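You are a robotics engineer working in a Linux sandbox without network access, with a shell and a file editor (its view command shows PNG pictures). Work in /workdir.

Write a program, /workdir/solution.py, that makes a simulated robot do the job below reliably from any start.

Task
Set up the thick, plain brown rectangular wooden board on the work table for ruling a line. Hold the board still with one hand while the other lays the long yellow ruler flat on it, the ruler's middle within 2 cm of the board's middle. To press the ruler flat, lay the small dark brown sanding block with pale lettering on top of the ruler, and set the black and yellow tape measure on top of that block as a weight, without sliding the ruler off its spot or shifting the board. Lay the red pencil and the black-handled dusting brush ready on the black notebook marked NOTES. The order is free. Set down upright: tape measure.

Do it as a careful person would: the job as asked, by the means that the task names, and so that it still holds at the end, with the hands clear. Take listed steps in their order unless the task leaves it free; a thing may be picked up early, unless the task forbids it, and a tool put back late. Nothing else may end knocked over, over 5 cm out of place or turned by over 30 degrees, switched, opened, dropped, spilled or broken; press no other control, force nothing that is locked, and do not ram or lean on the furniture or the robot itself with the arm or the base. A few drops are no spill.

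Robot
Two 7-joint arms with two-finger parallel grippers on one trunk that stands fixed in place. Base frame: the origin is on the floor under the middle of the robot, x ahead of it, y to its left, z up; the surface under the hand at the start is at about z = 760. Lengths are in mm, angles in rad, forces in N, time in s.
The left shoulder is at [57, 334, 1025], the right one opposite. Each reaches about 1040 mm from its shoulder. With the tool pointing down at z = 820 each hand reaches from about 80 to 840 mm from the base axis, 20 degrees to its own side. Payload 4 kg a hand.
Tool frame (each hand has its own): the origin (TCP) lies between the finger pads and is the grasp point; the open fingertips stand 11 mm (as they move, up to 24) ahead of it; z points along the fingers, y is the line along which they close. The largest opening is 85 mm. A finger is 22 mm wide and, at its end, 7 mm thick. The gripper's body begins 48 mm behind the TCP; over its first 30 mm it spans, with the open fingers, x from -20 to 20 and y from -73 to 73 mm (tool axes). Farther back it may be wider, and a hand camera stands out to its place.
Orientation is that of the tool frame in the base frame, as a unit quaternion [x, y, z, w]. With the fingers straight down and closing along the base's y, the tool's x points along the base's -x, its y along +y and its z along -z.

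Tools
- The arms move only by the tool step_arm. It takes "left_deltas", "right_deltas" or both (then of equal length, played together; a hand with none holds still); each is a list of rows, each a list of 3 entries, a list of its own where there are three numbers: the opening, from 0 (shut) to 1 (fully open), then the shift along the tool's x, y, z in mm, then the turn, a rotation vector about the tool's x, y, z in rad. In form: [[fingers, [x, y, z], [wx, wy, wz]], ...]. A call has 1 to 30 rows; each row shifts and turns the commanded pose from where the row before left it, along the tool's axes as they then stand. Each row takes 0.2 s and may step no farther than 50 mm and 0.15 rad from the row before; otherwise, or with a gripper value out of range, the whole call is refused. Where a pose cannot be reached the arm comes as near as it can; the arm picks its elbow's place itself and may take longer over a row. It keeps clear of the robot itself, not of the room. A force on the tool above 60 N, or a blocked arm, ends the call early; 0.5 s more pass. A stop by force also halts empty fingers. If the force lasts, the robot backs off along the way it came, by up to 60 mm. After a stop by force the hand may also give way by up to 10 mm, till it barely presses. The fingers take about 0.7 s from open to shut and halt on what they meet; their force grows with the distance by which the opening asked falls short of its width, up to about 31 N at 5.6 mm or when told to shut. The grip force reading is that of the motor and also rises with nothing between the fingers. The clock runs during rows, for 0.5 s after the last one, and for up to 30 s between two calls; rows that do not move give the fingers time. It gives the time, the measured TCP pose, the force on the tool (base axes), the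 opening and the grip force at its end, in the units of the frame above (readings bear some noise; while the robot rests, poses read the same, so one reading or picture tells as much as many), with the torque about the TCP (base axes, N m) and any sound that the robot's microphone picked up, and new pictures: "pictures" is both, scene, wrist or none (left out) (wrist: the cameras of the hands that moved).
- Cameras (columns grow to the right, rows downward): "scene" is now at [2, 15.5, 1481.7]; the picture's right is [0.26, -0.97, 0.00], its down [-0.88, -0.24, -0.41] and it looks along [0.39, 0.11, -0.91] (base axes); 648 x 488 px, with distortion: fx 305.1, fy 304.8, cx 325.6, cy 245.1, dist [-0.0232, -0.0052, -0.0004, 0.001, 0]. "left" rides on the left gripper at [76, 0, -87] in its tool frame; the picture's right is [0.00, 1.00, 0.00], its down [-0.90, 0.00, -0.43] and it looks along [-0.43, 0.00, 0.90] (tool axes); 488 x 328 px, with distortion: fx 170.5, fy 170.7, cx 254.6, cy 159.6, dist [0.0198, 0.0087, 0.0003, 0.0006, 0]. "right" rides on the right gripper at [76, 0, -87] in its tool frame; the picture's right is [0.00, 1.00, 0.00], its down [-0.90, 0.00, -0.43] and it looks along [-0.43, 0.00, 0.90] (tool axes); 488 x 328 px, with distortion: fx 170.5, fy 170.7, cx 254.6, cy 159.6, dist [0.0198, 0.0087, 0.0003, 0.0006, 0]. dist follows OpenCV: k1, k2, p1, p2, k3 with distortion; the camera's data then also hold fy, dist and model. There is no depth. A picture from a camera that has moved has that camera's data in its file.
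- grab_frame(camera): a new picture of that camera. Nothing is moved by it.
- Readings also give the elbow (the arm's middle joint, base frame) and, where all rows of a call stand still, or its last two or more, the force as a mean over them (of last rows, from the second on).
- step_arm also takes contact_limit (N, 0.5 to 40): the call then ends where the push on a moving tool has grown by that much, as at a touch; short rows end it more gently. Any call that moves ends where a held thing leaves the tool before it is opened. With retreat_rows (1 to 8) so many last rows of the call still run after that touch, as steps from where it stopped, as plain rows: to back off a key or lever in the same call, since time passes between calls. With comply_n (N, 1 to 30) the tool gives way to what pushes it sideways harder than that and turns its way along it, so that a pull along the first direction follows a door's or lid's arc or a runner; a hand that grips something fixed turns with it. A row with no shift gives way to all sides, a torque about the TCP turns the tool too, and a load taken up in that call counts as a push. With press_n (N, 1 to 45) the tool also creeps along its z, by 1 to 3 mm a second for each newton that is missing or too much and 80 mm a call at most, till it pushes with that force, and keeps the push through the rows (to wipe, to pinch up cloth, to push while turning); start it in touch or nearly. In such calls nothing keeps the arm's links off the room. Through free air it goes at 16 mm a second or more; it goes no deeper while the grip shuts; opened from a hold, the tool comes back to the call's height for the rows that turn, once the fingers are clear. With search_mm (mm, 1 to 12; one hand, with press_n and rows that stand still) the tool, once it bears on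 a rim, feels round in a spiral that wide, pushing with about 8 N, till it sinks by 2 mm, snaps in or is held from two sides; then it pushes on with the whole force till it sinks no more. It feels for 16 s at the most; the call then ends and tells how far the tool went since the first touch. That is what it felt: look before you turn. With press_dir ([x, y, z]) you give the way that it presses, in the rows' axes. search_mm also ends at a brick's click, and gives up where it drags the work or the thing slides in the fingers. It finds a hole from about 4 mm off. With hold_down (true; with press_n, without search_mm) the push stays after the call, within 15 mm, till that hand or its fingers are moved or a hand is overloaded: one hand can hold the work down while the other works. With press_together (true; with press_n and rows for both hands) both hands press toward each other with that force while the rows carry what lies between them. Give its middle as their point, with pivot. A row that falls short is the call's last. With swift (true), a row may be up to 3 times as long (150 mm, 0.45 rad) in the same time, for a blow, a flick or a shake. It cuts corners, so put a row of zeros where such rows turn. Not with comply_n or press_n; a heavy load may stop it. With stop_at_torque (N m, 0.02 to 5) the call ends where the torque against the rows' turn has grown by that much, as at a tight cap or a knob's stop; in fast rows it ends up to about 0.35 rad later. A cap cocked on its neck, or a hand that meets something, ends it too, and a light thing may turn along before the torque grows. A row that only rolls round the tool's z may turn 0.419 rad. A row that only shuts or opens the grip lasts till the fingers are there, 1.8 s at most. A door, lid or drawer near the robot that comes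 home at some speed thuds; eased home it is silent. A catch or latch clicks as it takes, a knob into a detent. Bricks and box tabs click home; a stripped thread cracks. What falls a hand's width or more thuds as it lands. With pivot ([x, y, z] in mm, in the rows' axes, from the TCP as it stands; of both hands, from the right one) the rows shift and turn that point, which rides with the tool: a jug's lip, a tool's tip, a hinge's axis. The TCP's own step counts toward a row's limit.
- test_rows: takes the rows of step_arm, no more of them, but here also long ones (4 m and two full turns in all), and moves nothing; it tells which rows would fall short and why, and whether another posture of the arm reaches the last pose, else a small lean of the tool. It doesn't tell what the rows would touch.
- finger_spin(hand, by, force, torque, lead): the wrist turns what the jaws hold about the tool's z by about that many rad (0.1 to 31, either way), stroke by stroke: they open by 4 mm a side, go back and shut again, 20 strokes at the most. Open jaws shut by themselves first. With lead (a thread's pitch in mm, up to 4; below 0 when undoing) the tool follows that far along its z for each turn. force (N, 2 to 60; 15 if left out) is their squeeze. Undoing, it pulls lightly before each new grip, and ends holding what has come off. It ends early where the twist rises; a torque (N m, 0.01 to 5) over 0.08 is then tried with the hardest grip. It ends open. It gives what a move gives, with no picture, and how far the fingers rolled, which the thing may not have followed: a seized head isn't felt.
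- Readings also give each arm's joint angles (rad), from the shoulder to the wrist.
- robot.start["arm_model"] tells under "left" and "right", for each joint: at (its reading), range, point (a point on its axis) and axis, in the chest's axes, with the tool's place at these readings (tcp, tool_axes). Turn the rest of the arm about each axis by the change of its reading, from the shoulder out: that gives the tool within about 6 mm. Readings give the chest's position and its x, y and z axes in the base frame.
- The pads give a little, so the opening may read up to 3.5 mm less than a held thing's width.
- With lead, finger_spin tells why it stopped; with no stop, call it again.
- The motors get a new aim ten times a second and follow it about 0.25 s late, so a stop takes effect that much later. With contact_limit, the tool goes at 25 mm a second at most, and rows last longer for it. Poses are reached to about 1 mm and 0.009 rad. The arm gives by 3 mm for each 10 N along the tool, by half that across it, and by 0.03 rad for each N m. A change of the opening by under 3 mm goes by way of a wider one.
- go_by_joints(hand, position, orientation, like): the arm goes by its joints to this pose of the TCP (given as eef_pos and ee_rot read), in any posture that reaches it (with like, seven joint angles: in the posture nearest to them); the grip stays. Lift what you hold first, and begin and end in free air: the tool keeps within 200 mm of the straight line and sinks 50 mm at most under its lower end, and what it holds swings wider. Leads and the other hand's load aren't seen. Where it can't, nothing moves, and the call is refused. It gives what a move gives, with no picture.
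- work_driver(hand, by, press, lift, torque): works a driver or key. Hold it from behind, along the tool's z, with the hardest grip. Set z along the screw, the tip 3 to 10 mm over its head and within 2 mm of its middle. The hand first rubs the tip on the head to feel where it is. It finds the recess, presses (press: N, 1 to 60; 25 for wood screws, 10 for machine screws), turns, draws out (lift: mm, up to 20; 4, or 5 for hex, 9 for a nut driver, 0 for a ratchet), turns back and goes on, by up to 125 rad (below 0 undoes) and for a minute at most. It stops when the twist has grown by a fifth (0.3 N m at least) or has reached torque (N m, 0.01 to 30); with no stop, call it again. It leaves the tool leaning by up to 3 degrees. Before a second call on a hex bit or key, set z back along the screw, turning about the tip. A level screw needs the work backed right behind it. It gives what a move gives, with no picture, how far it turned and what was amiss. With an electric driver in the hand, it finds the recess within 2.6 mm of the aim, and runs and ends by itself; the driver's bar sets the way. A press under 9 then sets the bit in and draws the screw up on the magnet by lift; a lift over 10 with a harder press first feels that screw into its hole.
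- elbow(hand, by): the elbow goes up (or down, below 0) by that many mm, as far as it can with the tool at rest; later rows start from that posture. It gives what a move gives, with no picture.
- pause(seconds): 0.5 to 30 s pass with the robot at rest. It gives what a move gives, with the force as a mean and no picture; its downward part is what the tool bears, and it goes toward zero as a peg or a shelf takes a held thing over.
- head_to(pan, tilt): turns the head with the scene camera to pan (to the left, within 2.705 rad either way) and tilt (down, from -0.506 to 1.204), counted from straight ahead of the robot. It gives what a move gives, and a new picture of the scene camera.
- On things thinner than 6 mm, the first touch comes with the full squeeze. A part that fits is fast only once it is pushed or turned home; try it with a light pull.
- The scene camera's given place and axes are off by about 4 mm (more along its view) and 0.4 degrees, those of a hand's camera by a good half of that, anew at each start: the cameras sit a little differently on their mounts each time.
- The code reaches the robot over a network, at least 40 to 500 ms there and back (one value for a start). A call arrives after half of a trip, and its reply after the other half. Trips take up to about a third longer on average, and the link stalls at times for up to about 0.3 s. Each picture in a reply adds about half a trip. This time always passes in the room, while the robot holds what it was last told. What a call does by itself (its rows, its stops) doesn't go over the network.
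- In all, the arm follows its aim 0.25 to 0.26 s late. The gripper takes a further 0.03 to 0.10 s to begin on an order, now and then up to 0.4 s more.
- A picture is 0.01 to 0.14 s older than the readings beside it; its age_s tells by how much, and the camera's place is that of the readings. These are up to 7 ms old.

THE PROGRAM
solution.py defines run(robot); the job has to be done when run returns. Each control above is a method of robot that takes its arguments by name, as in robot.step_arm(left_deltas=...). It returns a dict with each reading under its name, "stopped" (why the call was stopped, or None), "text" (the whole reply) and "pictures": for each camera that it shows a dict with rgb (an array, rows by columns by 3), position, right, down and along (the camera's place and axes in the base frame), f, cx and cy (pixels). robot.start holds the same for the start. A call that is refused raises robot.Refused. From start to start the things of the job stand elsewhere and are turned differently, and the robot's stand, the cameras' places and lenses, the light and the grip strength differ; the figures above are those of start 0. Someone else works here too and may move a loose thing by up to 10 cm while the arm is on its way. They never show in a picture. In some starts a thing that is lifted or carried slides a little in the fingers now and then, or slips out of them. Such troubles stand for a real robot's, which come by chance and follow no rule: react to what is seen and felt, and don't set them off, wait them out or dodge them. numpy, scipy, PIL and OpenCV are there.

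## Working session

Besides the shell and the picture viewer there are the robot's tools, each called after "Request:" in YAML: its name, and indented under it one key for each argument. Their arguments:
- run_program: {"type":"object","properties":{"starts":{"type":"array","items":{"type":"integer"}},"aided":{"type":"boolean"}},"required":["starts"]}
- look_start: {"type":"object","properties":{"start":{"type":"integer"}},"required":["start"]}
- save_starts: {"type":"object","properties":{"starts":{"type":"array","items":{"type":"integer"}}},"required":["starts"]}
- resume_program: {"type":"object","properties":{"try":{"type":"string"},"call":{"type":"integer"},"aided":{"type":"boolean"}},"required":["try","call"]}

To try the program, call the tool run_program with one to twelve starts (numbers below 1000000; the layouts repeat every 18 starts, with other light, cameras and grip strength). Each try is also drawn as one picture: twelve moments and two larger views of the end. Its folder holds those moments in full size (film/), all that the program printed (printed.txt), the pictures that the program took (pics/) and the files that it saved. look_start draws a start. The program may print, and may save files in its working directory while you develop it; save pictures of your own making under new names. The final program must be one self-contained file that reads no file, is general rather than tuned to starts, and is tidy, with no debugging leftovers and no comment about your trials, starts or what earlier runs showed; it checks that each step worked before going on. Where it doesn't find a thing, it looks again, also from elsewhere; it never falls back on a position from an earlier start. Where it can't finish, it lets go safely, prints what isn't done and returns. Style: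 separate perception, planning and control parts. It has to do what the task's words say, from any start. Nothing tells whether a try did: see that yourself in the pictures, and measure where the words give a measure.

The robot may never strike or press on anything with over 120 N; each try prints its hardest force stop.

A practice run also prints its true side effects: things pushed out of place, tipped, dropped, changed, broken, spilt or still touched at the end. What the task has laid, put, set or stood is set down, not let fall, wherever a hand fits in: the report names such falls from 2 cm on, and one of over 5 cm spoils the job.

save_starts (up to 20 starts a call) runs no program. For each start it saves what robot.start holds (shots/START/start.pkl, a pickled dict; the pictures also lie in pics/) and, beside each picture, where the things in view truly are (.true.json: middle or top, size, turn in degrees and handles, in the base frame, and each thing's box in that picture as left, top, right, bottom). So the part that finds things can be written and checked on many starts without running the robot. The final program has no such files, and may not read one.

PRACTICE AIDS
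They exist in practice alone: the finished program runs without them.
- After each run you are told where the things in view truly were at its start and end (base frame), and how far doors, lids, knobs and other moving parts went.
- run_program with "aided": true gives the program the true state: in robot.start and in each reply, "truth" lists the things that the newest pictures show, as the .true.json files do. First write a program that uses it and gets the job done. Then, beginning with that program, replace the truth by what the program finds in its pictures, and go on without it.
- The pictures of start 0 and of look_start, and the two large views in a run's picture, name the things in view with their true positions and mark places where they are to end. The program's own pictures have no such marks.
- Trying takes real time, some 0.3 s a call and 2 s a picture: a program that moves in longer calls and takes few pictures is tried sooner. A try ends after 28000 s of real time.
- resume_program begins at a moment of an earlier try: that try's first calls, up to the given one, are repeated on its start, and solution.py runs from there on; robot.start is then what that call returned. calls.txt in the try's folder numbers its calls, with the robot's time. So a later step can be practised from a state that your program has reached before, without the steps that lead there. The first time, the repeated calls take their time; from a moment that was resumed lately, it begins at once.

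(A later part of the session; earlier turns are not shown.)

```bash
cd /workdir && cat src/p2_perception.py | head -420
```

```text
# ======================================================================================
# Perception: colours, models of how the things look, and the search for them in a picture
# ======================================================================================

LIGHT, GREEN, BLUE, HUE = range(4)      # a pixel's features
TAPE_HUB = np.array([-2.0, 0.0, 34.0])  # the middle of its discs, in the tape measure's frame
NEUTRAL = 0.4                           # the evidence of a probe that cannot be seen


def between(values, none_below, low, high, none_above):
    """1 from low to high, falling to 0 at the outer bounds."""
    return np.clip(np.minimum((values - none_below) / (low - none_below),
                              (none_above - values) / (none_above - high)), 0, 1)


def ramp(values, none, full):
    return np.clip((values - none) / (full - none), 0, 1)


def colour_features(rgb):
    """Log brightness and hue, both relative to the table's wood, and green and blue over red."""
    red, green, blue = cv2.split(cv2.GaussianBlur(rgb.astype(np.float32), (0, 0), 0.6) + 4)
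    light, hue = np.log(red + green + blue), (green - blue) / np.maximum(red - blue, 12)
    wood = (blue < 0.36 * red) & (red > 60) & (np.abs(hue - 0.32) < 0.1)
    usual = [np.median(f[wood]) for f in (light, hue)] if wood.mean() > 0.02 else (5.55, 0.32)
    return cv2.merge([light - usual[0], green / red, blue / red, hue - usual[1]])


def yellow(f):
    return ramp(f[..., HUE], 0.13, 0.24) * ramp(f[..., BLUE], 0.8, 0.68) * ramp(f[..., LIGHT], -1.1, -0.7)


def light_wood(f):
    return (between(f[..., HUE], 0, 0.04, 0.14, 0.24) * between(f[..., BLUE], 0.2, 0.28, 0.48, 0.62)
            * ramp(f[..., LIGHT], -0.5, -0.1))


def dark_wood(f):
    return (between(f[..., HUE], -0.12, -0.03, 0.2, 0.35) * between(f[..., BLUE], 0.28, 0.37, 0.6, 0.72)
            * between(f[..., LIGHT], -1.5, -1.0, 0.1, 0.5))


def grey(f):
    return between(f[..., BLUE], 0.42, 0.6, 1.15, 1.4) * between(f[..., LIGHT], -2.2, -1.6, 0.6, 1.1)


def black(f):
    return between(f[..., BLUE], 0.42, 0.6, 1.1, 1.4) * ramp(f[..., LIGHT], 0.35, 0.0)


def table_wood(f):
    """The table top, also where a sheen lies on it."""
    sheen = np.clip(f[..., LIGHT], 0, 0.6)
    return (ramp(f[..., BLUE] - 0.6 * sheen, 0.46, 0.36) * between(f[..., HUE] + 0.2 * sheen, -0.2, -0.12, 0.1, 0.2)
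            * ramp(f[..., LIGHT], -1.4, -0.9))


def pale(f):
    """Glare on the table, or a pale cloth spread on it."""
    return ramp(f[..., LIGHT], -0.05, 0.25) * between(f[..., BLUE], 0.25, 0.35, 1.12, 1.25) * (1 - yellow(f))


def open_ground(f):
    return np.maximum(table_wood(f), pale(f))


def contrast(a, b):
    """Whether two colours differ as they do across the edge of a thing."""
    step = (a - b)[..., :3] * np.float32([1.0, 3.0, 2.0])
    return ramp(np.sqrt(np.einsum("...i,...i", step, step)), 0.06, 0.36)


# A cue turns the features at a station's few probes into evidence from 0 to 1.

def patch(colour):
    """Probes of which one at least has this colour."""
    return lambda f: colour(f).max(-1)


def edge(colour):
    """A probe of this colour, and probes beyond the thing's outline that differ from it."""
    return lambda f: (0.3 + 0.7 * colour(f[..., 0, :])) * contrast(f[..., :1, :], f[..., 1:, :]).max(-1)


def plain(f):
    """Probes that are all alike."""
    return 1 - contrast(f[..., :1, :], f[..., 1:, :]).max(-1)


def red_line(f):
    """A probe that is redder than those at both its sides, on wood or on a grey ground."""
    middle, step = f[..., 0, :], (f[..., 1:, :] - f[..., :1, :]).min(-2)
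    on_wood = ramp(step[..., HUE], 0.02, 0.1) * ramp(middle[..., BLUE], 0.8, 0.6)
    return (np.maximum(on_wood, ramp(step[..., GREEN], 0.01, 0.1)) * ramp(middle[..., HUE], -0.02, -0.1)
            * ramp(middle[..., GREEN], 0.98, 0.85) * ramp(middle[..., LIGHT], -1.2, -0.8))


def dark_line(f):
    """Two probes beside a line and some on it, of which one is dark and darker than those two."""
    inner, outer = f[..., 2:, LIGHT].min(-1), f[..., :2, LIGHT].min(-1)
    return ramp(inner, 0.45, 0.05) * ramp(outer - inner, -0.15, 0.25) * grey(f[..., 2:, :]).max(-1).clip(0.3)


def lettering(f):
    """Two probes of which one is brighter than all the others."""
    return ramp(f[..., :2, LIGHT].max(-1) - f[..., 2:, LIGHT].max(-1), -0.02, 0.15)


def white_mark(f):
    """A whitish probe that is far brighter than the darkest of the others."""
    return (ramp(f[..., 0, LIGHT] - f[..., 1:, LIGHT].min(-1), 0.3, 0.8) * ramp(f[..., 0, BLUE], 0.5, 0.68)
            * ramp(f[..., 0, LIGHT], -0.2, 0.3))


@dataclass(frozen=True, eq=False)
class Part:
    """Stations on a thing that are judged together, each with its probes in the thing's frame."""
    cue: callable
    probes: np.ndarray          # stations x probes x 3
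    weight: float = 1.0
    normals: np.ndarray = None  # of stations that can face away from the camera

    def thinned(self):
        """The part with fewer stations, for a first sifting."""
        if self.normals is not None:
            return self
        return replace(self, probes=self.probes[::4])


def stations(xs, ys, z, *offsets):
    """Stations on a level grid, each with probes at these offsets (or one at the station)."""
    points = np.array(list(product(xs, ys, [z])), float)
    return points[:, None] + np.array(offsets or [(0, 0, 0)], float)


def slab_parts(thing, colour, slack):
    """A flat box of one colour: its middle, its whole top, and its four edges."""
    x, y, z = thing.length / 2, thing.width / 2, thing.height
    along, across = (np.linspace(-0.85, 0.85, int(np.clip(half / 12, 3, 9))) * half for half in (x, y))
    core = 0.6 * y * np.array([-1, 0, 1])
    parts = [Part(patch(colour), stations(core, core, z), 0.3),
             Part(patch(colour), stations(along, 0.7 * y * np.array([-1, 0, 1]), z), 1.5)]
    for sign in (-1, 1):
        step = sign * slack
        parts += [Part(edge(colour), stations(along, [sign * y], z, (0, -step, 0), (0, step, 0), (0, step, -z))),
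                  Part(edge(colour), stations([sign * x], across, z, (-step, 0, 0), (step, 0, 0), (step, 0, -z)),
                       min(1.0, 2 * y / x + 0.2))]
    return parts


def block_parts(slack):
    """A dark slab with two lines of lettering along its middle."""
    lines = stations(np.linspace(-27, 27, 7), [0], BLOCK.height, *[(0, y, 0) for y in (-7, 7, -22, 22)])
    return slab_parts(BLOCK, dark_wood, slack) + [Part(lettering, lines, 0.5)]


def notebook_parts(slack):
    """A grey slab that is plain but for a word across it, toward one of its ends."""
    word = stations([0], np.linspace(-20, 20, 7), NOTEBOOK.height, *[(x, 0, 0) for x in (-50, 50, -28, 28)])
    halves = [stations(np.linspace(-85, 85, 7), ys, NOTEBOOK.height, (0, 0, 0), (7, 0, 0), (0, 7, 0))
              for ys in ([-40, -58], [40, 58])]
    cover = replace(NOTEBOOK, width=NOTEBOOK.width - 5)     # without the spiral
    return slab_parts(cover, grey, slack) + [Part(lettering, word, 0.5)] + [Part(plain, half) for half in halves]


def pencil_parts(slack):
    """A red line between two pale ends, the ferrule and the bare point."""
    beside = [(0, 0, 0), (0, -5.5 - slack, 0), (0, 5.5 + slack, 0)]
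    line = [Part(red_line, stations(xs, [0], 5, *beside))
            for xs in (np.linspace(-18, 18, 5), np.linspace(-63, -27, 5), np.linspace(27, 63, 5))]
    beyond = Part(lambda f: 1 - red_line(f), stations([-103, -96, -74, 74, 96, 103], [0], 5, *beside), 0.7)
    ends = Part(lambda f: ramp(f[..., 0, GREEN] - f[..., 1, GREEN], 0.0, 0.2),
                np.array([[(x, 0, 5), (0.75 * x, 0, 5)] for x in (-76, -72, 72, 76)], float), 0.7)
    return line + [beyond, ends]


def brush_parts(slack):
    """A black, glossy barrel with a white band and, before the bristles, a pale collar."""
    def barrel(xs):
        out = 12 + slack
        return Part(dark_line, stations(xs, [0], 11, *[(0, y, 0) for y in (-out, out, -6, 0, 6)]))

    def mark(xs, ys, z, back):
        return Part(white_mark, stations(xs, ys, z, (0, 0, 0), (back, -5, -4), (back, 5, -4)))

    butt = Part(edge(black), stations([-78], [0], 11, (slack + 2, 0, 0), (-slack - 2, 0, 0)), 0.3)
    return [mark([5, 11], [-3, 3], 16, 22), barrel([22, 29, 36, 43, 48]), barrel([-70, -62, -54, -40, -25]),
            mark([56], [-6, 0, 6], 15, -16), butt]


def tape_parts(slack):
    """A round black case with a yellow button on its top and a yellow disc on each side."""
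    def around_hub(degrees, radius, across):
        angles, sides = np.array(list(product(np.radians(degrees), (-1, 1)))).T
        radial = np.column_stack([np.cos(angles), 0 * angles, np.sin(angles)])
        outward = np.outer(sides, [0, 1, 0])
        return (TAPE_HUB + radius * radial + across * outward)[:, None], radial, outward

    band, radial, _ = around_hub([-30, 0, 25, 100, 125, 150, 180, 210], 31, 7)
    discs, _, outward = around_hub([45, 135, 225, 315], 22, 16)
    rims, up, aside = around_hub([35, 60, 120, 145], 24, 15.5)
    top, out = [-18, -2, 12], 17 + slack
    sides = [Part(edge(black), stations(top, [0], 60, (0, 8 * sign, 0), (0, out * sign, 0), (0, out * sign, -52)), 0.7)
             for sign in (-1, 1)]
    ends = [Part(edge(black), stations([-2], [-8, 8], 44, (25 * sign, 0, 0), ((35 + slack) * sign, 0, 0),
                                       ((39 + slack) * sign, 0, -42)), 0.4) for sign in (-1, 1)]
    core = Part(patch(lambda f: np.maximum(black(f), yellow(f))), stations([-9, 0, 9], [-9, 0, 9], 34), 0.3)
    return [core, Part(patch(yellow), stations([19, 26], [-3, 3], 60), 1.5), Part(patch(black), band, 1.5, radial),
            Part(patch(yellow), discs, 1.5, outward), Part(patch(yellow), rims, 0.5, aside + 0.35 * up), *sides, *ends]


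def toppled_parts(slack):
    """The tape measure on its side: a yellow disc with a label or clip, in a dark rim with a square foot."""
    def ring(degrees, *radii):
        points = direction(np.radians(degrees))[:, None] * np.array(radii)[:, None]
        return np.dstack([points, np.full(points.shape[:2], z)])

    def glossy_yellow(f):
        return np.maximum(yellow(f), 0.7 * ramp(f[..., LIGHT], 0.6, 0.8)).max(-1)

    def not_yellow(f):
        return 1 - yellow(f).min(-1)

    z, foot = TOPPLED.height, -TAPE_HUB[2]
    arcs = [Part(glossy_yellow, ring(middle + np.array([-12, 12]), 25 - slack, 24))
            for middle in (180, 135, -135, 90, -90, 45, -45)]
    corners = [Part(patch(black), stations([foot + 3, foot + 10], [y - 2, y + 2], z), 2.0) for y in (-27, 27)]
    sole = stations([foot], np.linspace(-27, 27, 7), z, (slack, 0, 0), (-slack, 0, 0), (-slack, 0, -z))
    return [Part(patch(yellow), ring(np.arange(45, 316, 30), 25 - slack, 24), 2.0), *arcs, *corners,
            Part(edge(black), sole, 1.5), Part(not_yellow, stations([-5, 5], [-5, 5], z)),
            Part(not_yellow, ring(np.arange(0, 360, 30), 30, 29 + slack))]


@dataclass(frozen=True)
class Look:
    """How a thing is searched for. The first of its parts is a small one at its middle."""
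    parts: callable             # of the slack allowed at its edges
    step: float                 # of the coarse search, in mm at the middle and at the ends
    period: float = np.pi       # the turn after which it looks the same


LOOKS = {
    BOARD: Look(partial(slab_parts, BOARD, light_wood), 8),
    NOTEBOOK: Look(notebook_parts, 8),
    RULER: Look(partial(slab_parts, RULER, yellow), 8),
    BLOCK: Look(block_parts, 6),
    TAPE: Look(tape_parts, 6, 2 * np.pi),
    TOPPLED: Look(toppled_parts, 5, 2 * np.pi),
    PENCIL: Look(pencil_parts, 4),
    BRUSH: Look(brush_parts, 4, 2 * np.pi),
}


def merit(evidence):
    """A part's factor in a score; a part that does not match lowers it without wiping it out."""
    return 0.08 + 0.92 * evidence


@dataclass(frozen=True)
class Sighting:
    spot: Spot
    score: float                # from 0 to 1
    seen: float                 # the share of the thing's parts that were in view

    @property
    def fit(self):
        """The score of the parts that were in view."""
        return (self.score / merit(NEUTRAL) ** (1 - self.seen)) ** (1 / max(self.seen, 0.1))


class View:
    """One picture as colour features, without lens distortion and without the robot itself."""

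    def __init__(self, picture, body):
        rgb, self.position = picture["rgb"], np.asarray(picture["position"], float)
        lens = np.array([[picture["f"], 0, picture["cx"]],
                         [0, picture.get("fy", picture["f"]), picture["cy"]],
                         [0, 0, 1]])
        self.matrix = lens @ np.array([picture[axis] for axis in ("right", "down", "along")], float)
        self.size, self.focal_length = rgb.shape[1::-1], picture["f"]
        maps = cv2.initUndistortRectifyMap(lens, np.asarray(picture.get("dist", np.zeros(5)), float),
                                           None, lens, self.size, cv2.CV_32FC1)
        self.features = self.sample(colour_features(rgb), *maps)
        self.features[self.covered(body)] = np.nan

    @staticmethod
    def sample(image, columns, rows):
        return cv2.remap(image, columns.astype(np.float32), rows.astype(np.float32), cv2.INTER_LINEAR,
                         borderValue=(np.nan,) * 4)

    def covered(self, spheres):
        """The pixels whose rays meet one of the spheres."""
        columns, rows = np.meshgrid(*(np.arange(1.5, n, 4) for n in self.size))
        rays = np.stack([columns, rows, np.ones_like(rows)], -1) @ np.linalg.inv(self.matrix).T
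        centres = spheres[:, :3] - self.position
        tangents = (centres ** 2).sum(1) - spheres[:, 3] ** 2
        ahead = rays @ centres[tangents > 0].T / np.linalg.norm(rays, axis=-1, keepdims=True)
        hit = (ahead > np.sqrt(tangents[tangents > 0])).any(-1)
        return cv2.resize(hit.astype(np.float32), self.size) > 0.1

    def pixel_size(self, xy):
        return np.linalg.norm(self.position - [*xy, TABLE_Z]) / self.focal_length

    def project(self, points):
        pixels = (points - self.position) @ self.matrix.T
        return pixels[..., :2] / np.maximum(pixels[..., 2:], 1e-3)

    def hidden_by(self, spots, margin=3.0):
        """The pixels that show these things."""
        hidden = np.zeros(self.size[::-1], np.uint8)
        for spot in spots:
            corners = spot.corners(margin)
            if ((corners - self.position) @ self.matrix[2]).min() > 5:
                cv2.fillConvexPoly(hidden, cv2.convexHull(self.project(corners).round().astype(np.int32)), 1)
        return hidden > 0


class Finder:
    """Searches one view for one thing."""

    def __init__(self, view, thing, hiding=(), grounds=(open_ground,)):
        self.view, self.thing, self.look = view, thing, LOOKS[thing]
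        self.features = np.where(view.hidden_by(hiding)[..., None], np.float32(np.nan), view.features)
        wider = replace(thing, length=thing.length + 26, width=thing.width + 22)
        ring = Spot(wider, np.zeros(2), 0.0).outline(step=thing.length / 5)
        heights = (0, thing.height) if thing.height > 25 else (thing.height / 2,)
        probes = np.stack([np.column_stack([ring, np.full(len(ring), z)]) for z in heights], 1)
        self.around = Part(patch(lambda f: np.max([ground(f) for ground in grounds], 0)), probes, 2.0)

    def parts(self, slack, xy):
        """The thing's parts and its surroundings, with no less slack than a pixel covers there."""
        return self.look.parts(max(slack, 1.2 * self.view.pixel_size(xy))) + [self.around]

    def judge(self, poses, base, parts):
        """For each pose (x, y, yaw): how well the parts match, and the share of them in view."""
        chunks = [self.judge_few(poses[i:i + 8000], base, parts) for i in range(0, len(poses), 8000)]
        return np.concatenate(chunks, 1)

    def judge_few(self, poses, base, parts):
        turns = Rotation.from_rotvec(poses[:, 2:] * UP).as_matrix()
        origins = np.column_stack([poses[:, :2], np.full(len(poses), base)]) - self.view.position
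        matrices = (self.view.matrix @ np.dstack([turns, origins])).astype(np.float32)
        total, seen, weights = 0.0, 0.0, 0.0
        for part in parts:
            probes = part.probes.reshape(-1, 3)
            u, v, depth = np.moveaxis(matrices @ np.float32([*probes.T, np.ones(len(probes))]), 1, 0)
            depth = np.maximum(depth, 1e-3)
            features = self.view.sample(self.features, u / depth, v / depth)
            evidence = part.cue(features.reshape(len(poses), *part.probes.shape[:2], 4))
            counts = np.ones(evidence.shape)
            if part.normals is not None:
                eye = -np.einsum("nij,ni->nj", turns, origins)[:, None] - part.probes[:, 0]
                counts = ramp((eye * part.normals).sum(-1) / np.linalg.norm(eye, axis=-1), 0.1, 0.3) + 1e-6
            weight, count = part.weight * counts.max(1), counts.sum(1)
            total += weight * np.log(merit((np.nan_to_num(evidence, nan=NEUTRAL) * counts).sum(1) / count))
            seen += weight * (np.isfinite(evidence) * counts).sum(1) / count
            weights += weight
        return np.array([np.exp(total / weights), seen / weights])

    def check(self, spot):
        """How well a spot matches, allowing for another camera's error."""
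        score, seen = self.judge(np.array([[*spot.xy, spot.yaw]]), spot.base, self.parts(7.0, spot.xy))[:, 0]
        return Sighting(spot, score, seen)

    def refine(self, spot):
        """The best match near a spot."""
        pose, arm = np.array([*spot.xy, spot.yaw]), self.thing.length / 2
        grid = np.array(list(product(np.linspace(-1, 1, 7), repeat=3))) / [1, 1, arm]
        for span, slack in ((1.5 * self.look.step, 5.0), (6.0, 3.5), (4.0, 2.5), (3.0, 2.5)):
            poses = pose + span * grid @ Rotation.from_rotvec(-pose[2] * UP).as_matrix()
            scores, seen = self.judge(poses, spot.base, self.parts(slack, pose[:2]))
            shares = np.exp((scores - scores.max()) / 0.015)
            pose = shares @ poses / shares.sum()
        return Sighting(replace(spot, xy=pose[:2], yaw=pose[2]), scores.max(), seen[scores.argmax()])

    def search(self, centre, radius, base, allowed=None, count=4):
        """The best few matches with their middles in a circle, best first."""
        step, parts = self.look.step, self.parts(0.8 * self.look.step, centre)
        offsets = np.stack(np.meshgrid(*[np.arange(-radius, radius, step)] * 2), -1).reshape(-1, 2)
        middles = centre + offsets[np.hypot(*offsets.T) < radius]
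        middles = middles[allowed(middles)] if allowed else middles
        if not len(middles):
            return []

        def turned(number):
            yaws = np.arange(number) * self.look.period / number
            return np.column_stack([np.repeat(middles, number, 0), np.tile(yaws, len(middles))])

        if len(middles) > 4000:
            around = replace(self.around.thinned(), weight=parts[0].weight)
            scores, seen = self.judge(turned(6), base, [parts[0], around])
            middles = middles[np.argsort(-(scores * seen).reshape(-1, 6).max(1))[:4000]]
        poses = turned(int(self.look.period * self.thing.length / 2 / step))
        scores = self.judge(poses, base, [part.thinned() for part in parts])[0]
        poses = poses[np.argsort(-scores)[:5000]]
        scores, found = self.judge(poses, base, parts)[0], []
        for _ in range(count):
            best = poses[scores.argmax()]
            found.append(self.refine(Spot(self.thing, best[:2], best[2], base)))
            alike = np.abs(wrap(poses[:, 2] - best[2], self.look.period)) < 0.5
            scores[alike & (np.hypot(*(poses[:, :2] - best[:2]).T) < 25)] = 0
        return sorted(found, key=lambda sighting: -sighting.score)


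class Terrain:
    """The table's edges, and how high the other things on it can be at most, in cells."""
    CELL, CORNER, SHAPE = 8.0, np.array([-200.0, -1000.0]), (200, 275)
    TALLEST = 135.0             # of things that are not part of the job
    CLOTH = 60.0                # of what is pale or hidden, until a view shows bare wood there

    def __init__(self, view, spots):
        self.cells = self.CORNER + self.CELL * np.stack(np.indices(self.SHAPE), -1)
        wood = self.on_table_plane(view, table_wood(view.features) > 0.5)
        self.normals, self.offsets = self.edges(self.cells[wood], np.array([spot.xy for spot in spots]))
        self.on_table = self.depth(self.cells) > 14
        self.doubtful = self.on_table.copy()
        self.clear_up(view, spots)
        reddish = (view.features[..., GREEN] < 0.8) & (view.features[..., LIGHT] > -0.6)
```

```bash
cd /workdir && cat src/p2_perception.py | tail -n +421; cat src/p3_planning.py
```

```text
        cluttered = (open_ground(view.features) < 0.5) & ~reddish & ~view.hidden_by(spots, 12)
        harmless = self.without_specks(~self.on_table_plane(view, cluttered) | ~self.on_table)
        self.solid, eye = np.zeros(self.SHAPE, np.float32), view.position - TABLE_Z * UP
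        for height in np.arange(0, self.TALLEST, 15):
            behind = eye[:2] + (self.cells - eye[:2]) * eye[2] / (eye[2] - height)
            self.solid[~harmless & ~harmless[self.index(behind)]] = height + 15
        beyond = self.cells @ self.normals.T - self.offsets
        own_side = self.offsets.argmin()
        self.solid[(beyond.max(-1) > 30) & (beyond[..., own_side] < 0)] = self.TALLEST

    @staticmethod
    def edges(wood, middles):
        """The normals and offsets of the rectangle around the things at which the wood ends most sharply."""
        marks = np.arange(-2000, 2000, 4.0)

        def edge_across(normal):
            slope = gaussian_filter1d(np.histogram(wood @ normal, marks)[0].astype(float), 2, order=1)
            slope[marks[1:] < (middles @ normal).max()] = np.inf
            return slope.min(), marks[slope.argmin()] + 2

        normals = direction(np.radians(np.arange(0, 90, 0.5)[:, None] + [0, 90, 180, 270]))
        found = np.array([[edge_across(normal) for normal in four] for four in normals])
        best = found[..., 0].sum(1).argmin()
        return normals[best], found[best, :, 1]

    def depth(self, xy):
        """How far inside the table's edges points lie."""
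        return (self.offsets - xy @ self.normals.T).min(-1)

    def index(self, xy):
        cells = np.rint((xy - self.CORNER) / self.CELL).astype(int)
        return tuple(np.moveaxis(np.clip(cells, 0, np.array(self.SHAPE) - 1), -1, 0))

    def disc(self, radius):
        return cv2.getStructuringElement(cv2.MORPH_ELLIPSE, (2 * round(radius / self.CELL) + 1,) * 2)

    def on_table_plane(self, view, mask):
        pixels = view.project(np.dstack([self.cells, np.full(self.SHAPE, TABLE_Z)]))
        return view.sample(np.float32(mask), pixels[..., 0], pixels[..., 1]) > 0.5

    def without_specks(self, mask):
        closed = cv2.morphologyEx(np.uint8(mask), cv2.MORPH_CLOSE, self.disc(8))
        return cv2.morphologyEx(closed, cv2.MORPH_OPEN, self.disc(16)) > 0

    def clear_up(self, view, spots):
        """Removes the doubt where a view shows bare wood or the things of the job."""
        bare = self.on_table_plane(view, (table_wood(view.features) > 0.5) | view.hidden_by(spots, 12))
        self.doubtful &= ~self.without_specks(bare | ~self.doubtful)

    def heights(self):
        return np.maximum(self.solid, np.float32(self.CLOTH) * self.doubtful)


TOP_COLOURS = {BOARD: light_wood, NOTEBOOK: grey, RULER: yellow, BLOCK: dark_wood}   # of what can bear things


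class Scene:
    """Where the things of the job are believed to lie, kept up to date from views."""
    NEARBY = 150.0              # how far from its last spot a thing is looked for first

    def __init__(self):
        self.spots = {}
        self.refuted = []       # spots at which a close look did not show the thing
        self.terrain = None     # known after the first survey

    def others(self, thing):
        return [spot for other, spot in self.spots.items() if other not in (thing, OTHER_FORM.get(thing))]

    def riders(self, thing):
        """The things that lie on a thing or on each other above it, lowest first."""
        pile = [self.spots[thing]] if thing in self.spots else []
        for spot in sorted(self.others(thing), key=lambda spot: spot.base):
            if any(abs(spot.base - lower.top) < 1 and lower.level_distance(spot.outline(step=10)).min() < 0
                   for lower in pile):
                pile.append(spot)
        return [spot.thing for spot in pile[1:]]

    def in_place(self, thing):
        """Whether a thing lies where the job wants it, with some room for the error of seeing."""
        spot, below = self.spots.get(thing), self.spots.get(GOES_ON.get(thing))
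        if not spot or not below or abs(spot.base - below.top) > 1:
            return False
        along, across = np.abs(below.to_local(spot.xy))
        leeway = 4 * bool(self.riders(thing))
        if thing is RULER:
            return np.hypot(along, across) < 12 + leeway
        if thing is BLOCK:
            return along < 45 and across < 9 + leeway and self.in_place(RULER)
        if thing is TAPE:
            return along < 25 and across < 13 and self.in_place(BLOCK)
        return below.level_distance(spot.xy) < -18 and below.level_distance(spot.outline()).max() < 22

    def supports(self, thing):
        """The spots of the things on which a thing could lie."""
        riders = self.riders(thing)
        return [spot for spot in self.others(thing)
                if thing not in (BOARD, NOTEBOOK) and spot.thing in TOP_COLOURS and spot.thing not in riders]

    def level(self, thing, xy):
        """The height at which a thing would lie with its middle at these points."""
        level = np.full(np.shape(xy)[:-1], TABLE_Z)
        for support in self.supports(thing):
            level = np.where(support.level_distance(xy) < 0, np.maximum(level, support.top), level)
        return level

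    def has_room(self, thing, base, xy):
        """Whether a thing could lie at a height with its middle at these points."""
        room = self.level(thing, xy) == base
        if self.terrain:
            room &= self.terrain.depth(xy) > -15
        for other in self.others(thing):
            if other.thing not in TOP_COLOURS and other.base == base > TABLE_Z:
                room &= other.level_distance(xy) > thing.width / 2 - 12
        return room

    def finder(self, view, thing, base, held):
        """A finder for a thing at a height: higher things hide it, its supports lie around it."""
        supports = self.supports(thing)
        pile = [lower for lower, upper in product(supports, repeat=2)
                if abs(upper.top - base) < 1 and lower.top <= upper.top and lower.level_distance(upper.xy) < 0]
        hiding = [spot for spot in self.others(thing) if spot.top > base + thing.height]
        return Finder(view, thing, [*hiding, *held], [open_ground] + [TOP_COLOURS[spot.thing] for spot in pile])

    def sightings(self, view, thing, centre, radius, held=()):
        """The places in a circle where a view may show a thing, on the table or on other things."""
        found = []
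        for base in {TABLE_Z, *(support.top for support in self.supports(thing))}:
            finder = self.finder(view, thing, base, held)
            found += finder.search(centre, radius, base, partial(self.has_room, thing, base))
        return found

    def settle(self, spot):
        """Takes a spot as a thing's new one; what lies on the thing goes along."""
        self.spots.pop(OTHER_FORM.get(spot.thing), None)
        old = self.spots.get(spot.thing)
        if old:
            spot = replace(spot, yaw=old.yaw + wrap(spot.yaw - old.yaw, LOOKS[spot.thing].period))
            for rider in self.riders(spot.thing):
                self.spots[rider] = self.spots[rider].carried(old, spot)
        self.spots[spot.thing] = spot

    def following(self, spot, base):
        """Where a spot is now that was chosen on a thing's earlier spot (or, with None, on the table)."""
        return spot.carried(base, self.spots[base.thing]) if base else spot

    def unmoved(self, view, thing, held=()):
        """The sighting of a thing at its last spot."""
        return self.finder(view, thing, self.spots[thing].base, held).check(self.spots[thing])

    def nearby(self, view, thing, held=()):
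        """The best sighting of a thing near its last spot, which stands if a partial view agrees with it."""
        old, same = self.spots[thing], self.unmoved(view, thing, held)
        best = max(self.sightings(view, thing, old.xy, self.NEARBY, held), default=same,
                   key=lambda sighting: sighting.score - sighting.spot.shift_from(old) / 5000)
        return same if same.seen < 0.78 and same.fit > min(best.fit, 1) - 0.06 else best

    def in_any_form(self, view, thing):
        """The like, allowing for the tape measure having toppled over or been stood up."""
        found = [self.nearby(view, thing)]
        if thing in OTHER_FORM:
            found += self.sightings(view, OTHER_FORM[thing], self.spots[thing].xy, self.NEARBY)
        return max(found, key=lambda sighting: sighting.score)

    def anywhere(self, view, thing):
        """The best sighting of a thing within the hands' reach; refuted spots count for less."""
        def worth(sighting):
            return sighting.score - 0.12 * sum(spot.thing is thing and spot.level_distance(sighting.spot.xy) < 25
                                               for spot in self.refuted)
        best = max(self.sightings(view, thing, np.array([450.0, 50.0]), 800), key=worth)
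        return replace(best, score=worth(best))


# ======================================================================================
# Planning: grasps, places, the hold on the board, and paths
# ======================================================================================

COLUMN = Thing("arm's column", 110, 110, 400)
PAD_HALF_WIDTH = 11.0
RIGHTING_TILT = -0.95           # of a grasp from which the hand can swing through a right angle
FAST, CAREFUL, SLOW = (46.0, 0.14), (26.0, 0.08), (15.0, 0.04)      # the most a row shifts and turns


@dataclass(frozen=True)
class Style:
    """How a thing may be gripped and carried."""
    width: float                # between the pads, when held
    opening: float              # on the way down
    tips: float                 # height of the fingertips above its underside
    pinch: float                # height at which the pads meet it
    offsets: tuple              # places along its length
    most_tilt: float
    round: bool = False         # may be gripped at any angle about its length
    clearance: float = 17.0     # under it while it is carried
    sag: float = 0.0            # more of that over other things, as it can slide down and still be held
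    pace: tuple = CAREFUL


STYLES = {
    RULER: Style(34, 44, -2.0, 2, (0, -20, 20, -40, 40, -60, 60), 0.65, clearance=14, pace=SLOW),
    BLOCK: Style(60, 79, 0.8, 7, (0, -15, 15, -30, 30), 0.9, clearance=21),
    TAPE: Style(32, 58, 14, 34, (0,), 0.9, clearance=13, sag=14),
    TOPPLED: Style(72, FULL_OPENING, 3.0, 20, (0,), 0.6),
    PENCIL: Style(8, 26, 0.4, 4, (0, -20, 20, -40, 40, -60, 60), 0.8),
    BRUSH: Style(20, 40, 2.0, 12, (0, -15, 15, -30, 30, -45, 45), 0.95, round=True),
}


@dataclass(frozen=True)
class Grasp:
    """How a hand holds a thing: its turn against the thing's length, its lean, its offset."""
    hand: str
    thing: Thing
    turn: float
    tilt: float
    roll: float
    along: float
    slid: float = 0.0           # how far the thing may hang lower than it was gripped

    def aim(self, spot):
        """The hand's aim while the held thing is at this spot."""
        style = STYLES[self.thing]
        aim = np.array([0, 0, 0, spot.yaw + self.turn, self.tilt, self.roll])
        x, _, z = tool_axes(aim).T
        aim[2] = spot.base + style.tips + self.tip_depth(style.width)
        ahead = (aim[2] - spot.base - style.pinch) / -z[2]
        ahead = min(ahead, tip_length(style.width) - 2)
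        aside = (spot.base + style.pinch - aim[2] - ahead * z[2]) / x[2] if abs(x[2]) > 0.05 else 0
        pinch = ahead * z + np.clip(aside, -8, 8) * x
        aim[:2] = spot.to_base([self.along, 0]) - pinch[:2]
        return shifted(aim, self.slid * UP)

    def righting(self, spot):
        """The aims that swing the toppled tape measure upright about its hub; at the last it is on its foot."""
        start, hub = self.aim(spot), np.array([*spot.xy, spot.base + TOPPLED.height / 2])
        aims = np.tile(start, (10, 1))
        aims[:, 4] += np.minimum(np.arange(10) / 8, 1) * np.pi / 2
        aims[:, :3] = hub - tool_axes(aims) @ ((hub - start[:3]) @ tool_axes(start))
        aims[:, 2] += TAPE_HUB[2] - TOPPLED.height / 2
        aims[:-1, 2] += 14
        return aims

    def resembles(self, other):
        return ((self.hand, self.thing, self.turn, self.along) == (other.hand, other.thing, other.turn, other.along)
                and abs(self.tilt - other.tilt) < 0.2)

    def tip_depth(self, opening):
        """How far the fingers' lowest corner is below the TCP at an opening."""
        x, y, z = np.abs(tool_axes([0, 0, 0, 0, self.tilt, self.roll])[2])
        return tip_length(opening) * z + PAD_HALF_WIDTH * x + (opening / 2 + 7) * y

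    def spot(self, aim):
        """Where the held thing is while the hand is at this aim."""
        at_origin = Spot(self.thing, np.zeros(2), aim[3] - self.turn, 0.0)
        shift = aim[:3] - self.aim(at_origin)[:3]
        return replace(at_origin, xy=shift[:2], base=shift[2])


@dataclass(frozen=True, eq=False)
class Transfer:
    """A way to take a thing elsewhere."""
    cost: float
    grasp: Grasp
    target: Spot
    hold: np.ndarray = None     # the aim at which the other hand presses on the board meanwhile
    rights: bool = False        # stands the toppled tape measure up instead, where it is


def fingertip_aims(points, height):
    """The aims at which the closed fingertips rest on points at a height, and the cost of their lean."""
    leans = [(0, 0)] + [pair for a in (-0.6, -0.45, -0.3, 0.3, 0.45, 0.6) for pair in ((a, 0), (0, a))]
    aims = np.array([[*xy, height, heading, *lean] for xy, heading, lean
                     in product(points, np.arange(12) * np.pi / 6, leans)])
    axes = tool_axes(aims)
    aims[:, :3] -= tip_length(0) * axes[:, :, 2]
    aims[:, 2] += PAD_HALF_WIDTH * np.abs(axes[:, 2, 0]) + 7 * np.abs(axes[:, 2, 1])
    return aims, np.abs(aims[:, 4]) + 1.5 * np.abs(aims[:, 5])


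@dataclass(frozen=True, eq=False)
class Planner:
    """Chooses grasps and places by cost: little lean, far from limits, clear of other things."""
    arms: dict
    spots: dict
    terrain: Terrain
    failed: list = field(default_factory=list)      # transfers that were blocked

    def obstacles(self, *leave_out):
        columns = [Spot(COLUMN, arm.shoulder[:2], 0.0) for arm in self.arms.values()]
        return columns + [spot for thing, spot in self.spots.items() if thing not in leave_out]

    def intrusion(self, hand, aims):
        """A cost for an arm coming near the other one at its rest."""
        other, wrist = self.arms[OTHER[hand]], hand_spheres(0)[-3:]
        gaps = sphere_gaps(self.arms[hand].spheres(aims, wrist), other.spheres(other.rest_aim(), wrist))
        return np.maximum(0, 40 - gaps) / 10

    def aim_costs(self, hand, aims, opening, obstacles):
        """The cost of each aim: the arm's strain, and its nearness to things and to the other arm."""
        aims = np.asarray(aims, float)
        costs = self.arms[hand].strain(aims)
        able = np.isfinite(costs)
        if able.any():
< truncated lines 303-374 >
...free = (cv2.dilate(terrain.heights(), terrain.disc(30)) == 0) & (terrain.depth(terrain.cells) > 35)
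        for *offset, yaw in product(*[np.arange(-480, 481, 40)] * 2, np.arange(8) * np.pi / 4):
            spot = Spot(thing, near + offset, yaw)
            if free[terrain.index(spot.outline(step=20))].all():
                barred = 1 - free[terrain.index(np.linspace(near, spot.xy, 12))].mean()
                cost = np.hypot(*offset) / 200 + 5 * barred + 3 * self.crowding(spot, 90, keep_clear)
                if thing is TOPPLED:
                    cost += min(arm.swing_strain(spot) for arm in self.arms.values())
                targets.append((cost, spot))
        return sorted(targets, key=lambda target: target[0])[:150]

    def holds(self, hand, target):
        """The aims at which a hand can press on the board beside a ruler's target, with their costs."""
        board, arm = self.spots[BOARD], self.arms[hand]
        rulers = [self.spots[RULER], target]
        points = board.to_base(list(product((-80, -55, -28, 0, 28, 55, 80), (-43, -22, 0, 22, 43))))
        points = points[(np.minimum(*(ruler.level_distance(points) for ruler in rulers)) > 20)
                        & (self.terrain.depth(points) > 20)]
        if not len(points):
            return [], []
        aims, costs = fingertip_aims(points, board.top)
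        lifted = [replace(ruler, base=ruler.base + 35) for ruler in rulers]
        costs += self.aim_costs(hand, aims, 0, self.obstacles(BOARD, RULER) + lifted)
        wrists, coming = arm.shoulder + arm.to_wrist(aims), rulers[0].xy - board.xy
        costs += (np.maximum(0, 220 - wrists[:, 0]) / 100
                  + (aims[:, :2] - board.xy) @ coming / (np.linalg.norm(coming) + 50) / 150)
        for other in self.failed:
            if other.hold is not None and other.grasp.hand != hand:
                costs += 0.4 * (np.linalg.norm(arm.to_wrist(aims) - arm.to_wrist(other.hold), axis=1) < 60)
        return aims[costs < 5], costs[costs < 5]

    def with_hold(self, transfer):
        """The transfer, with the best aims at which the free hand can press on the board meanwhile."""
        grasp, arm, holder = transfer.grasp, self.arms[transfer.grasp.hand], self.arms[OTHER[transfer.grasp.hand]]
        aims, costs = self.holds(holder.hand, transfer.target)
        if not len(aims):
            return []
        pick, place = (arm.unwound(grasp.aim(end)) for end in (self.spots[RULER], transfer.target))
        low = [shifted(aim, height * UP) for aim, height in product((pick, place), (0, 60))]
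        high = [aim for goal in (arm.overlook(pick, self.spots[RULER]), arm.rest_aim())
                for aim in arm.route(arm.overlook(place, self.spots[BOARD]), goal)[:9:2]]
        laying = np.vstack([*arm.spheres(low, hand_spheres(STYLES[RULER].opening)[8:]),
                            *arm.spheres(high, hand_spheres(FULL_OPENING)[8:])])
        gaps = sphere_gaps(holder.spheres(aims, hand_spheres(0)[8:]), laying)
        costs += np.where(gaps > 20, np.maximum(0, 60 - gaps) ** 2 / 400, np.inf)
        return [replace(transfer, cost=transfer.cost + costs[i], hold=aims[i])
                for i in np.argsort(costs)[:2] if np.isfinite(costs[i])]

    def layings(self):
        """The ways to lay the ruler while the other hand holds the board, cheapest first."""
        transfers = [held for hand in HANDS for transfer in self.transfers(RULER, self.targets(RULER), [hand])
                     for held in self.with_hold(transfer)]
        return sorted(transfers, key=lambda transfer: transfer.cost)

    def rehearse(self, transfer):
        """The cost of a transfer with that of the height of its way, and the spots that its thing passes."""
        grasp = transfer.grasp
        start = self.arms[grasp.hand].unwound(grasp.aim(self.spots[grasp.thing]))
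        passed = [grasp.spot(aim) for aim in LowPath(self, grasp, start, transfer.target, transfer.hold).waypoints()]
        return transfer.cost + max(spot.base - TABLE_Z for spot in passed) / 20, passed[::6] + [transfer.target]

    def clearings(self, layings):
        """The ways to put the tall tape measure aside, if the ruler is much easier to lay without it."""
        without = replace(self, spots={thing: spot for thing, spot in self.spots.items() if thing is not TAPE})
        for easiest in without.layings()[:1]:
            cost, passed = without.rehearse(easiest)
            if not layings or self.rehearse(layings[0])[0] > cost + 1:
                block = self.spots[BLOCK]
                passed += [replace(block, xy=xy) for xy in np.linspace(block.xy, easiest.target.xy, 10)]
                return self.transfers(TAPE, self.parking(TAPE, self.spots[TAPE].xy, passed))
        return []

    def rightings(self, spot):
        """The ways to stand the toppled tape measure up at a spot on the table, cheapest first."""
        ways = []
        for hand, arm in self.arms.items():
            grasp = Grasp(hand, TOPPLED, 0, RIGHTING_TILT, 0, 0)
            aims = [grasp.aim(spot), *grasp.righting(spot)]
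            cost = arm.swing_strain(spot) + self.aim_costs(hand, aims, FULL_OPENING, self.obstacles(TOPPLED)).max()
            cost += 2 * sum(other.grasp == grasp and other.target.shift_from(spot) < 30 for other in self.failed)
            if cost < 3 and spot.base == TABLE_Z:
                ways.append(Transfer(cost, grasp, spot, rights=True))
        return sorted(ways, key=lambda transfer: transfer.cost)

    def plans(self, thing, to_its_place):
        """The transfers that get a thing on toward its place, best first, and then those that put it aside."""
        if thing is TOPPLED:
            yield from self.rightings(self.spots[thing])
        elif to_its_place and thing is RULER:
            layings = self.layings()
            yield from self.clearings(layings) + layings
        elif to_its_place:
            yield from self.transfers(thing, self.targets(thing))
        aside = self.parking(thing, self.spots[foundation(thing)].xy)
        if thing is TOPPLED:
            aside = [(cost + way.cost, spot) for cost, spot in aside for way in self.rightings(spot)[:1]]
        yield from self.transfers(thing, aside)

    def drag(self, thing):
        """The hand, aim and shift with which closed fingertips best draw a thing away from its neighbours."""
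        spot = self.spots[thing]

        def crowding_after(shift):
            outline = spot.outline(step=10) + shift
            gaps = np.min([other.level_distance(outline) for other in self.obstacles(thing)], 0)
            gaps = np.where(self.terrain.solid[self.terrain.index(outline)] > 0, 0, gaps)
            return (np.maximum(0, 60 - np.minimum(gaps, 40 + self.terrain.depth(outline))) ** 2).mean()

        shift = np.append(min(45 * direction(np.arange(24) * np.pi / 12), key=crowding_after), 0)
        aims, leans = fingertip_aims(spot.to_base([(along, 0) for along in STYLES[thing].offsets]), spot.top)
        costs = {hand: leans + sum(self.aim_costs(hand, aims + [*part * shift, 0, 0, 0], 0, self.obstacles(thing))
                                   for part in (0, 1)) for hand in HANDS}
        hand = min(HANDS, key=lambda hand: costs[hand].min())
        return hand, aims[costs[hand].argmin()], shift

    def ways(self, transfer):
        """The main aims through which a transfer takes each hand that has a part in it."""
        hand, spot = transfer.grasp.hand, self.spots[transfer.grasp.thing]
        arm, other = self.arms[hand], self.arms[OTHER[hand]]
        pick, place = (arm.unwound(transfer.grasp.aim(end)) for end in (spot, transfer.target))
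        onward = arm.unwound(transfer.grasp.righting(spot)) if transfer.rights else arm.route(pick, place)
        ways = {hand: [arm.overlook(pick, spot), pick, *onward]}
        if transfer.hold is not None:
            hold = other.unwound(transfer.hold)
            ways[other.hand] = [other.plumb_overlook(hold[3], self.spots[BOARD]), shifted(hold, 40 * UP), hold]
        return ways

    def viewpoints(self, spot, present):
        """The (hand, aim) from which a hand's camera sees a spot, easiest first from the present aims."""
        options = []
        for (hand, arm), turn, tilt in product(self.arms.items(), np.arange(4) * np.pi / 2, (0, -0.3, -0.6)):
            aim = arm.unwound([*spot.xy, spot.base + 24, spot.yaw + turn, tilt, 0])
            overlook = arm.overlook(aim, spot)
            astray = np.linalg.norm(np.cross(overlook[:3] - aim[:3], tool_axes(aim)[:, 2]))
            way = np.linalg.norm((overlook - present[hand])[:4] * [1, 1, 1, 150])
            twist = max(0, abs(arm.twist(overlook)) - 2)
            cost = astray / 60 + abs(tilt) + way / 800 + 5 * twist + self.intrusion(hand, overlook)
            options.append((cost, hand, overlook))
        return [option[1:] for option in sorted(options, key=lambda option: option[0])[:6]]


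class LowPath:
    """Finds a way for a held thing that stays just above the table, so that a slip does no harm."""
    GRID, TURN_STEP, ROOM = 20.0, 0.2, 260.0    # of the search, and how far it looks to the sides
    MARGIN, WIDE_MARGIN = 10.0, 34.0            # that must be kept, and that is kept if possible

    def __init__(self, planner, grasp, start, target, hold=None):
        self.arm, self.terrain, self.style = planner.arms[grasp.hand], planner.terrain, STYLES[grasp.thing]
        self.start, self.goal = np.array(start), self.arm.unwound(grasp.aim(target))
        self.holder = None if hold is None else planner.arms[OTHER[grasp.hand]].spheres(hold, hand_spheres(0))
        self.lever = max(grasp.thing.length / 2, 80)
        self.lowest = self.goal[2] - target.base + TABLE_Z + self.style.clearance
        outline = np.vstack([target.xy, target.outline(step=20)])
        underside = np.column_stack([outline, np.full(len(outline), target.base)]) - self.goal[:3]
        self.probes = np.vstack([np.column_stack([underside @ tool_axes(self.goal), np.zeros(len(outline))]),
                                 hand_spheres(self.style.width)])       # the first is the thing's middle
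        heights = self.terrain.heights()
        for aim in (self.start, self.goal):
            self.clear_around(heights, aim)
        for spot in planner.obstacles(grasp.thing):
            covered = spot.level_distance(self.terrain.cells) < self.terrain.CELL / 2
            heights[covered] = np.maximum(heights[covered], spot.top - TABLE_Z)
        heights[heights > 0] += self.style.sag
        self.last = shifted(self.goal, (self.style.clearance + self.style.sag * (target.base > TABLE_Z)) * UP)
        self.reaches = np.ceil(self.probes[:, 3] / self.terrain.CELL).astype(int)
        self.maps = {margin: np.array([cv2.dilate(heights, self.terrain.disc(reach * self.terrain.CELL + margin))
                                       for reach in range(self.reaches.max() + 1)])
                     for margin in (self.MARGIN, self.WIDE_MARGIN)}

    def clear_around(self, heights, aim):
        """Caps the terrain's bounds where the hand and its thing are known to fit."""
        for *xy, z, radius in place_spheres(aim, self.probes):
            under = np.linalg.norm(self.terrain.cells - xy, axis=-1) < radius + self.MARGIN + 18
            heights[under] = np.minimum(heights[under], max(0, z - radius - TABLE_Z))

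    def aims_at(self, states, margin):
        """The lowest aims at states (x, y, heading) at which all is clear by a margin."""
        aims = np.tile(self.goal, (len(states), 1))
        aims[:, [0, 1, 3]], aims[:, 2] = states, 0
        centres = place_spheres(aims, self.probes)
        ground = self.maps[margin][(self.reaches, *self.terrain.index(centres[..., :2]))]
        aims[:, 2] = TABLE_Z + self.style.clearance + (ground + self.probes[:, 3] - centres[..., 2]).max(1)
        return aims

    def costs(self, states):
        """For each state the cost of a millimetre of way, and the hand's height."""
        aims, wide = (self.aims_at(states, margin) for margin in (self.MARGIN, self.WIDE_MARGIN))
        spheres = self.arm.spheres(aims, self.probes)
        inside = self.terrain.depth(spheres[:, 0, :2])
        costs = (1 + np.maximum(0, aims[:, 2] - self.lowest) / 14 + (wide[:, 2] - aims[:, 2]) / 50
                 + np.clip(75 - inside, 0, None) ** 2 / 500 + np.minimum(2 * self.arm.strain(aims), 500))
        if self.holder is not None:
            costs += np.maximum(0, 30 - sphere_gaps(spheres, self.holder)) ** 2 / 30
        return costs, aims[:, 2]

    def cheapest_states(self):
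        """The cheapest way through a grid of states, from the start to the goal."""
        start, goal = self.start[[0, 1, 3]], self.goal[[0, 1, 3]]
        axes = [start[i] + self.GRID * np.arange((min(0, goal[i] - start[i]) - self.ROOM) // self.GRID,
                                                 (max(0, goal[i] - start[i]) + self.ROOM) // self.GRID) for i in (0, 1)]
        axes.append(np.linspace(start[2], goal[2], int(abs(goal[2] - start[2]) / self.TURN_STEP) + 2))
        states = np.stack(np.meshgrid(*axes, indexing="ij"), -1)
        numbers, states = np.arange(states.size // 3).reshape(states.shape[:3]), states.reshape(-1, 3)
        costs, heights = np.concatenate([self.costs(states[i:i + 1500]) for i in range(0, len(states), 1500)], 1)
        pairs = []
        for step in product((-1, 0, 1), (-1, 0, 1), (0, 1)):
            here, there = ([slice(max(0, sign * s), n + min(0, sign * s)) for s, n in zip(step, numbers.shape)]
                           for sign in (-1, 1))
            pairs.append([numbers[tuple(here)].ravel(), numbers[tuple(there)].ravel()])
        a, b = np.concatenate(pairs, 1)
        scale = np.array([1, 1, self.lever])
        weights = (np.linalg.norm((states[a] - states[b]) * scale, axis=1) * (costs[a] + costs[b]) / 2
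                   + np.abs(heights[a] - heights[b]) + 1e-3)
        first, last = (np.linalg.norm((states - end) * scale, axis=1).argmin() for end in (start, goal))
        _, before = dijkstra(csr_matrix((weights, (a, b))), indices=first, return_predecessors=True)
        way = [last]
        while before[way[-1]] >= 0:
            way.append(before[way[-1]])
        return np.vstack([start, states[way[-2:0:-1]], goal])

    def waypoints(self):
        """Aims straight up from the start, smoothly across, and down to just above the goal."""
        states = self.cheapest_states()
        marks = np.append(0, np.cumsum(np.linalg.norm(np.diff(states, axis=0) * [1, 1, self.lever], axis=1) + 1e-6))
        at = np.linspace(0, marks[-1], int(marks[-1] / 5) + 2)
        states = np.column_stack([np.interp(at, marks, column) for column in states.T])
        states = gaussian_filter1d(np.pad(states, ((12, 12), (0, 0)), "reflect", reflect_type="odd"), 3, axis=0)[12:-12]
        aims = self.aims_at(states, self.MARGIN)
        aims[:, 2] = (aims[:, 2] - 0.7 * np.maximum(0, np.abs(at[:, None] - at) - 8)).max(1)
        return [*aims, self.last]
```

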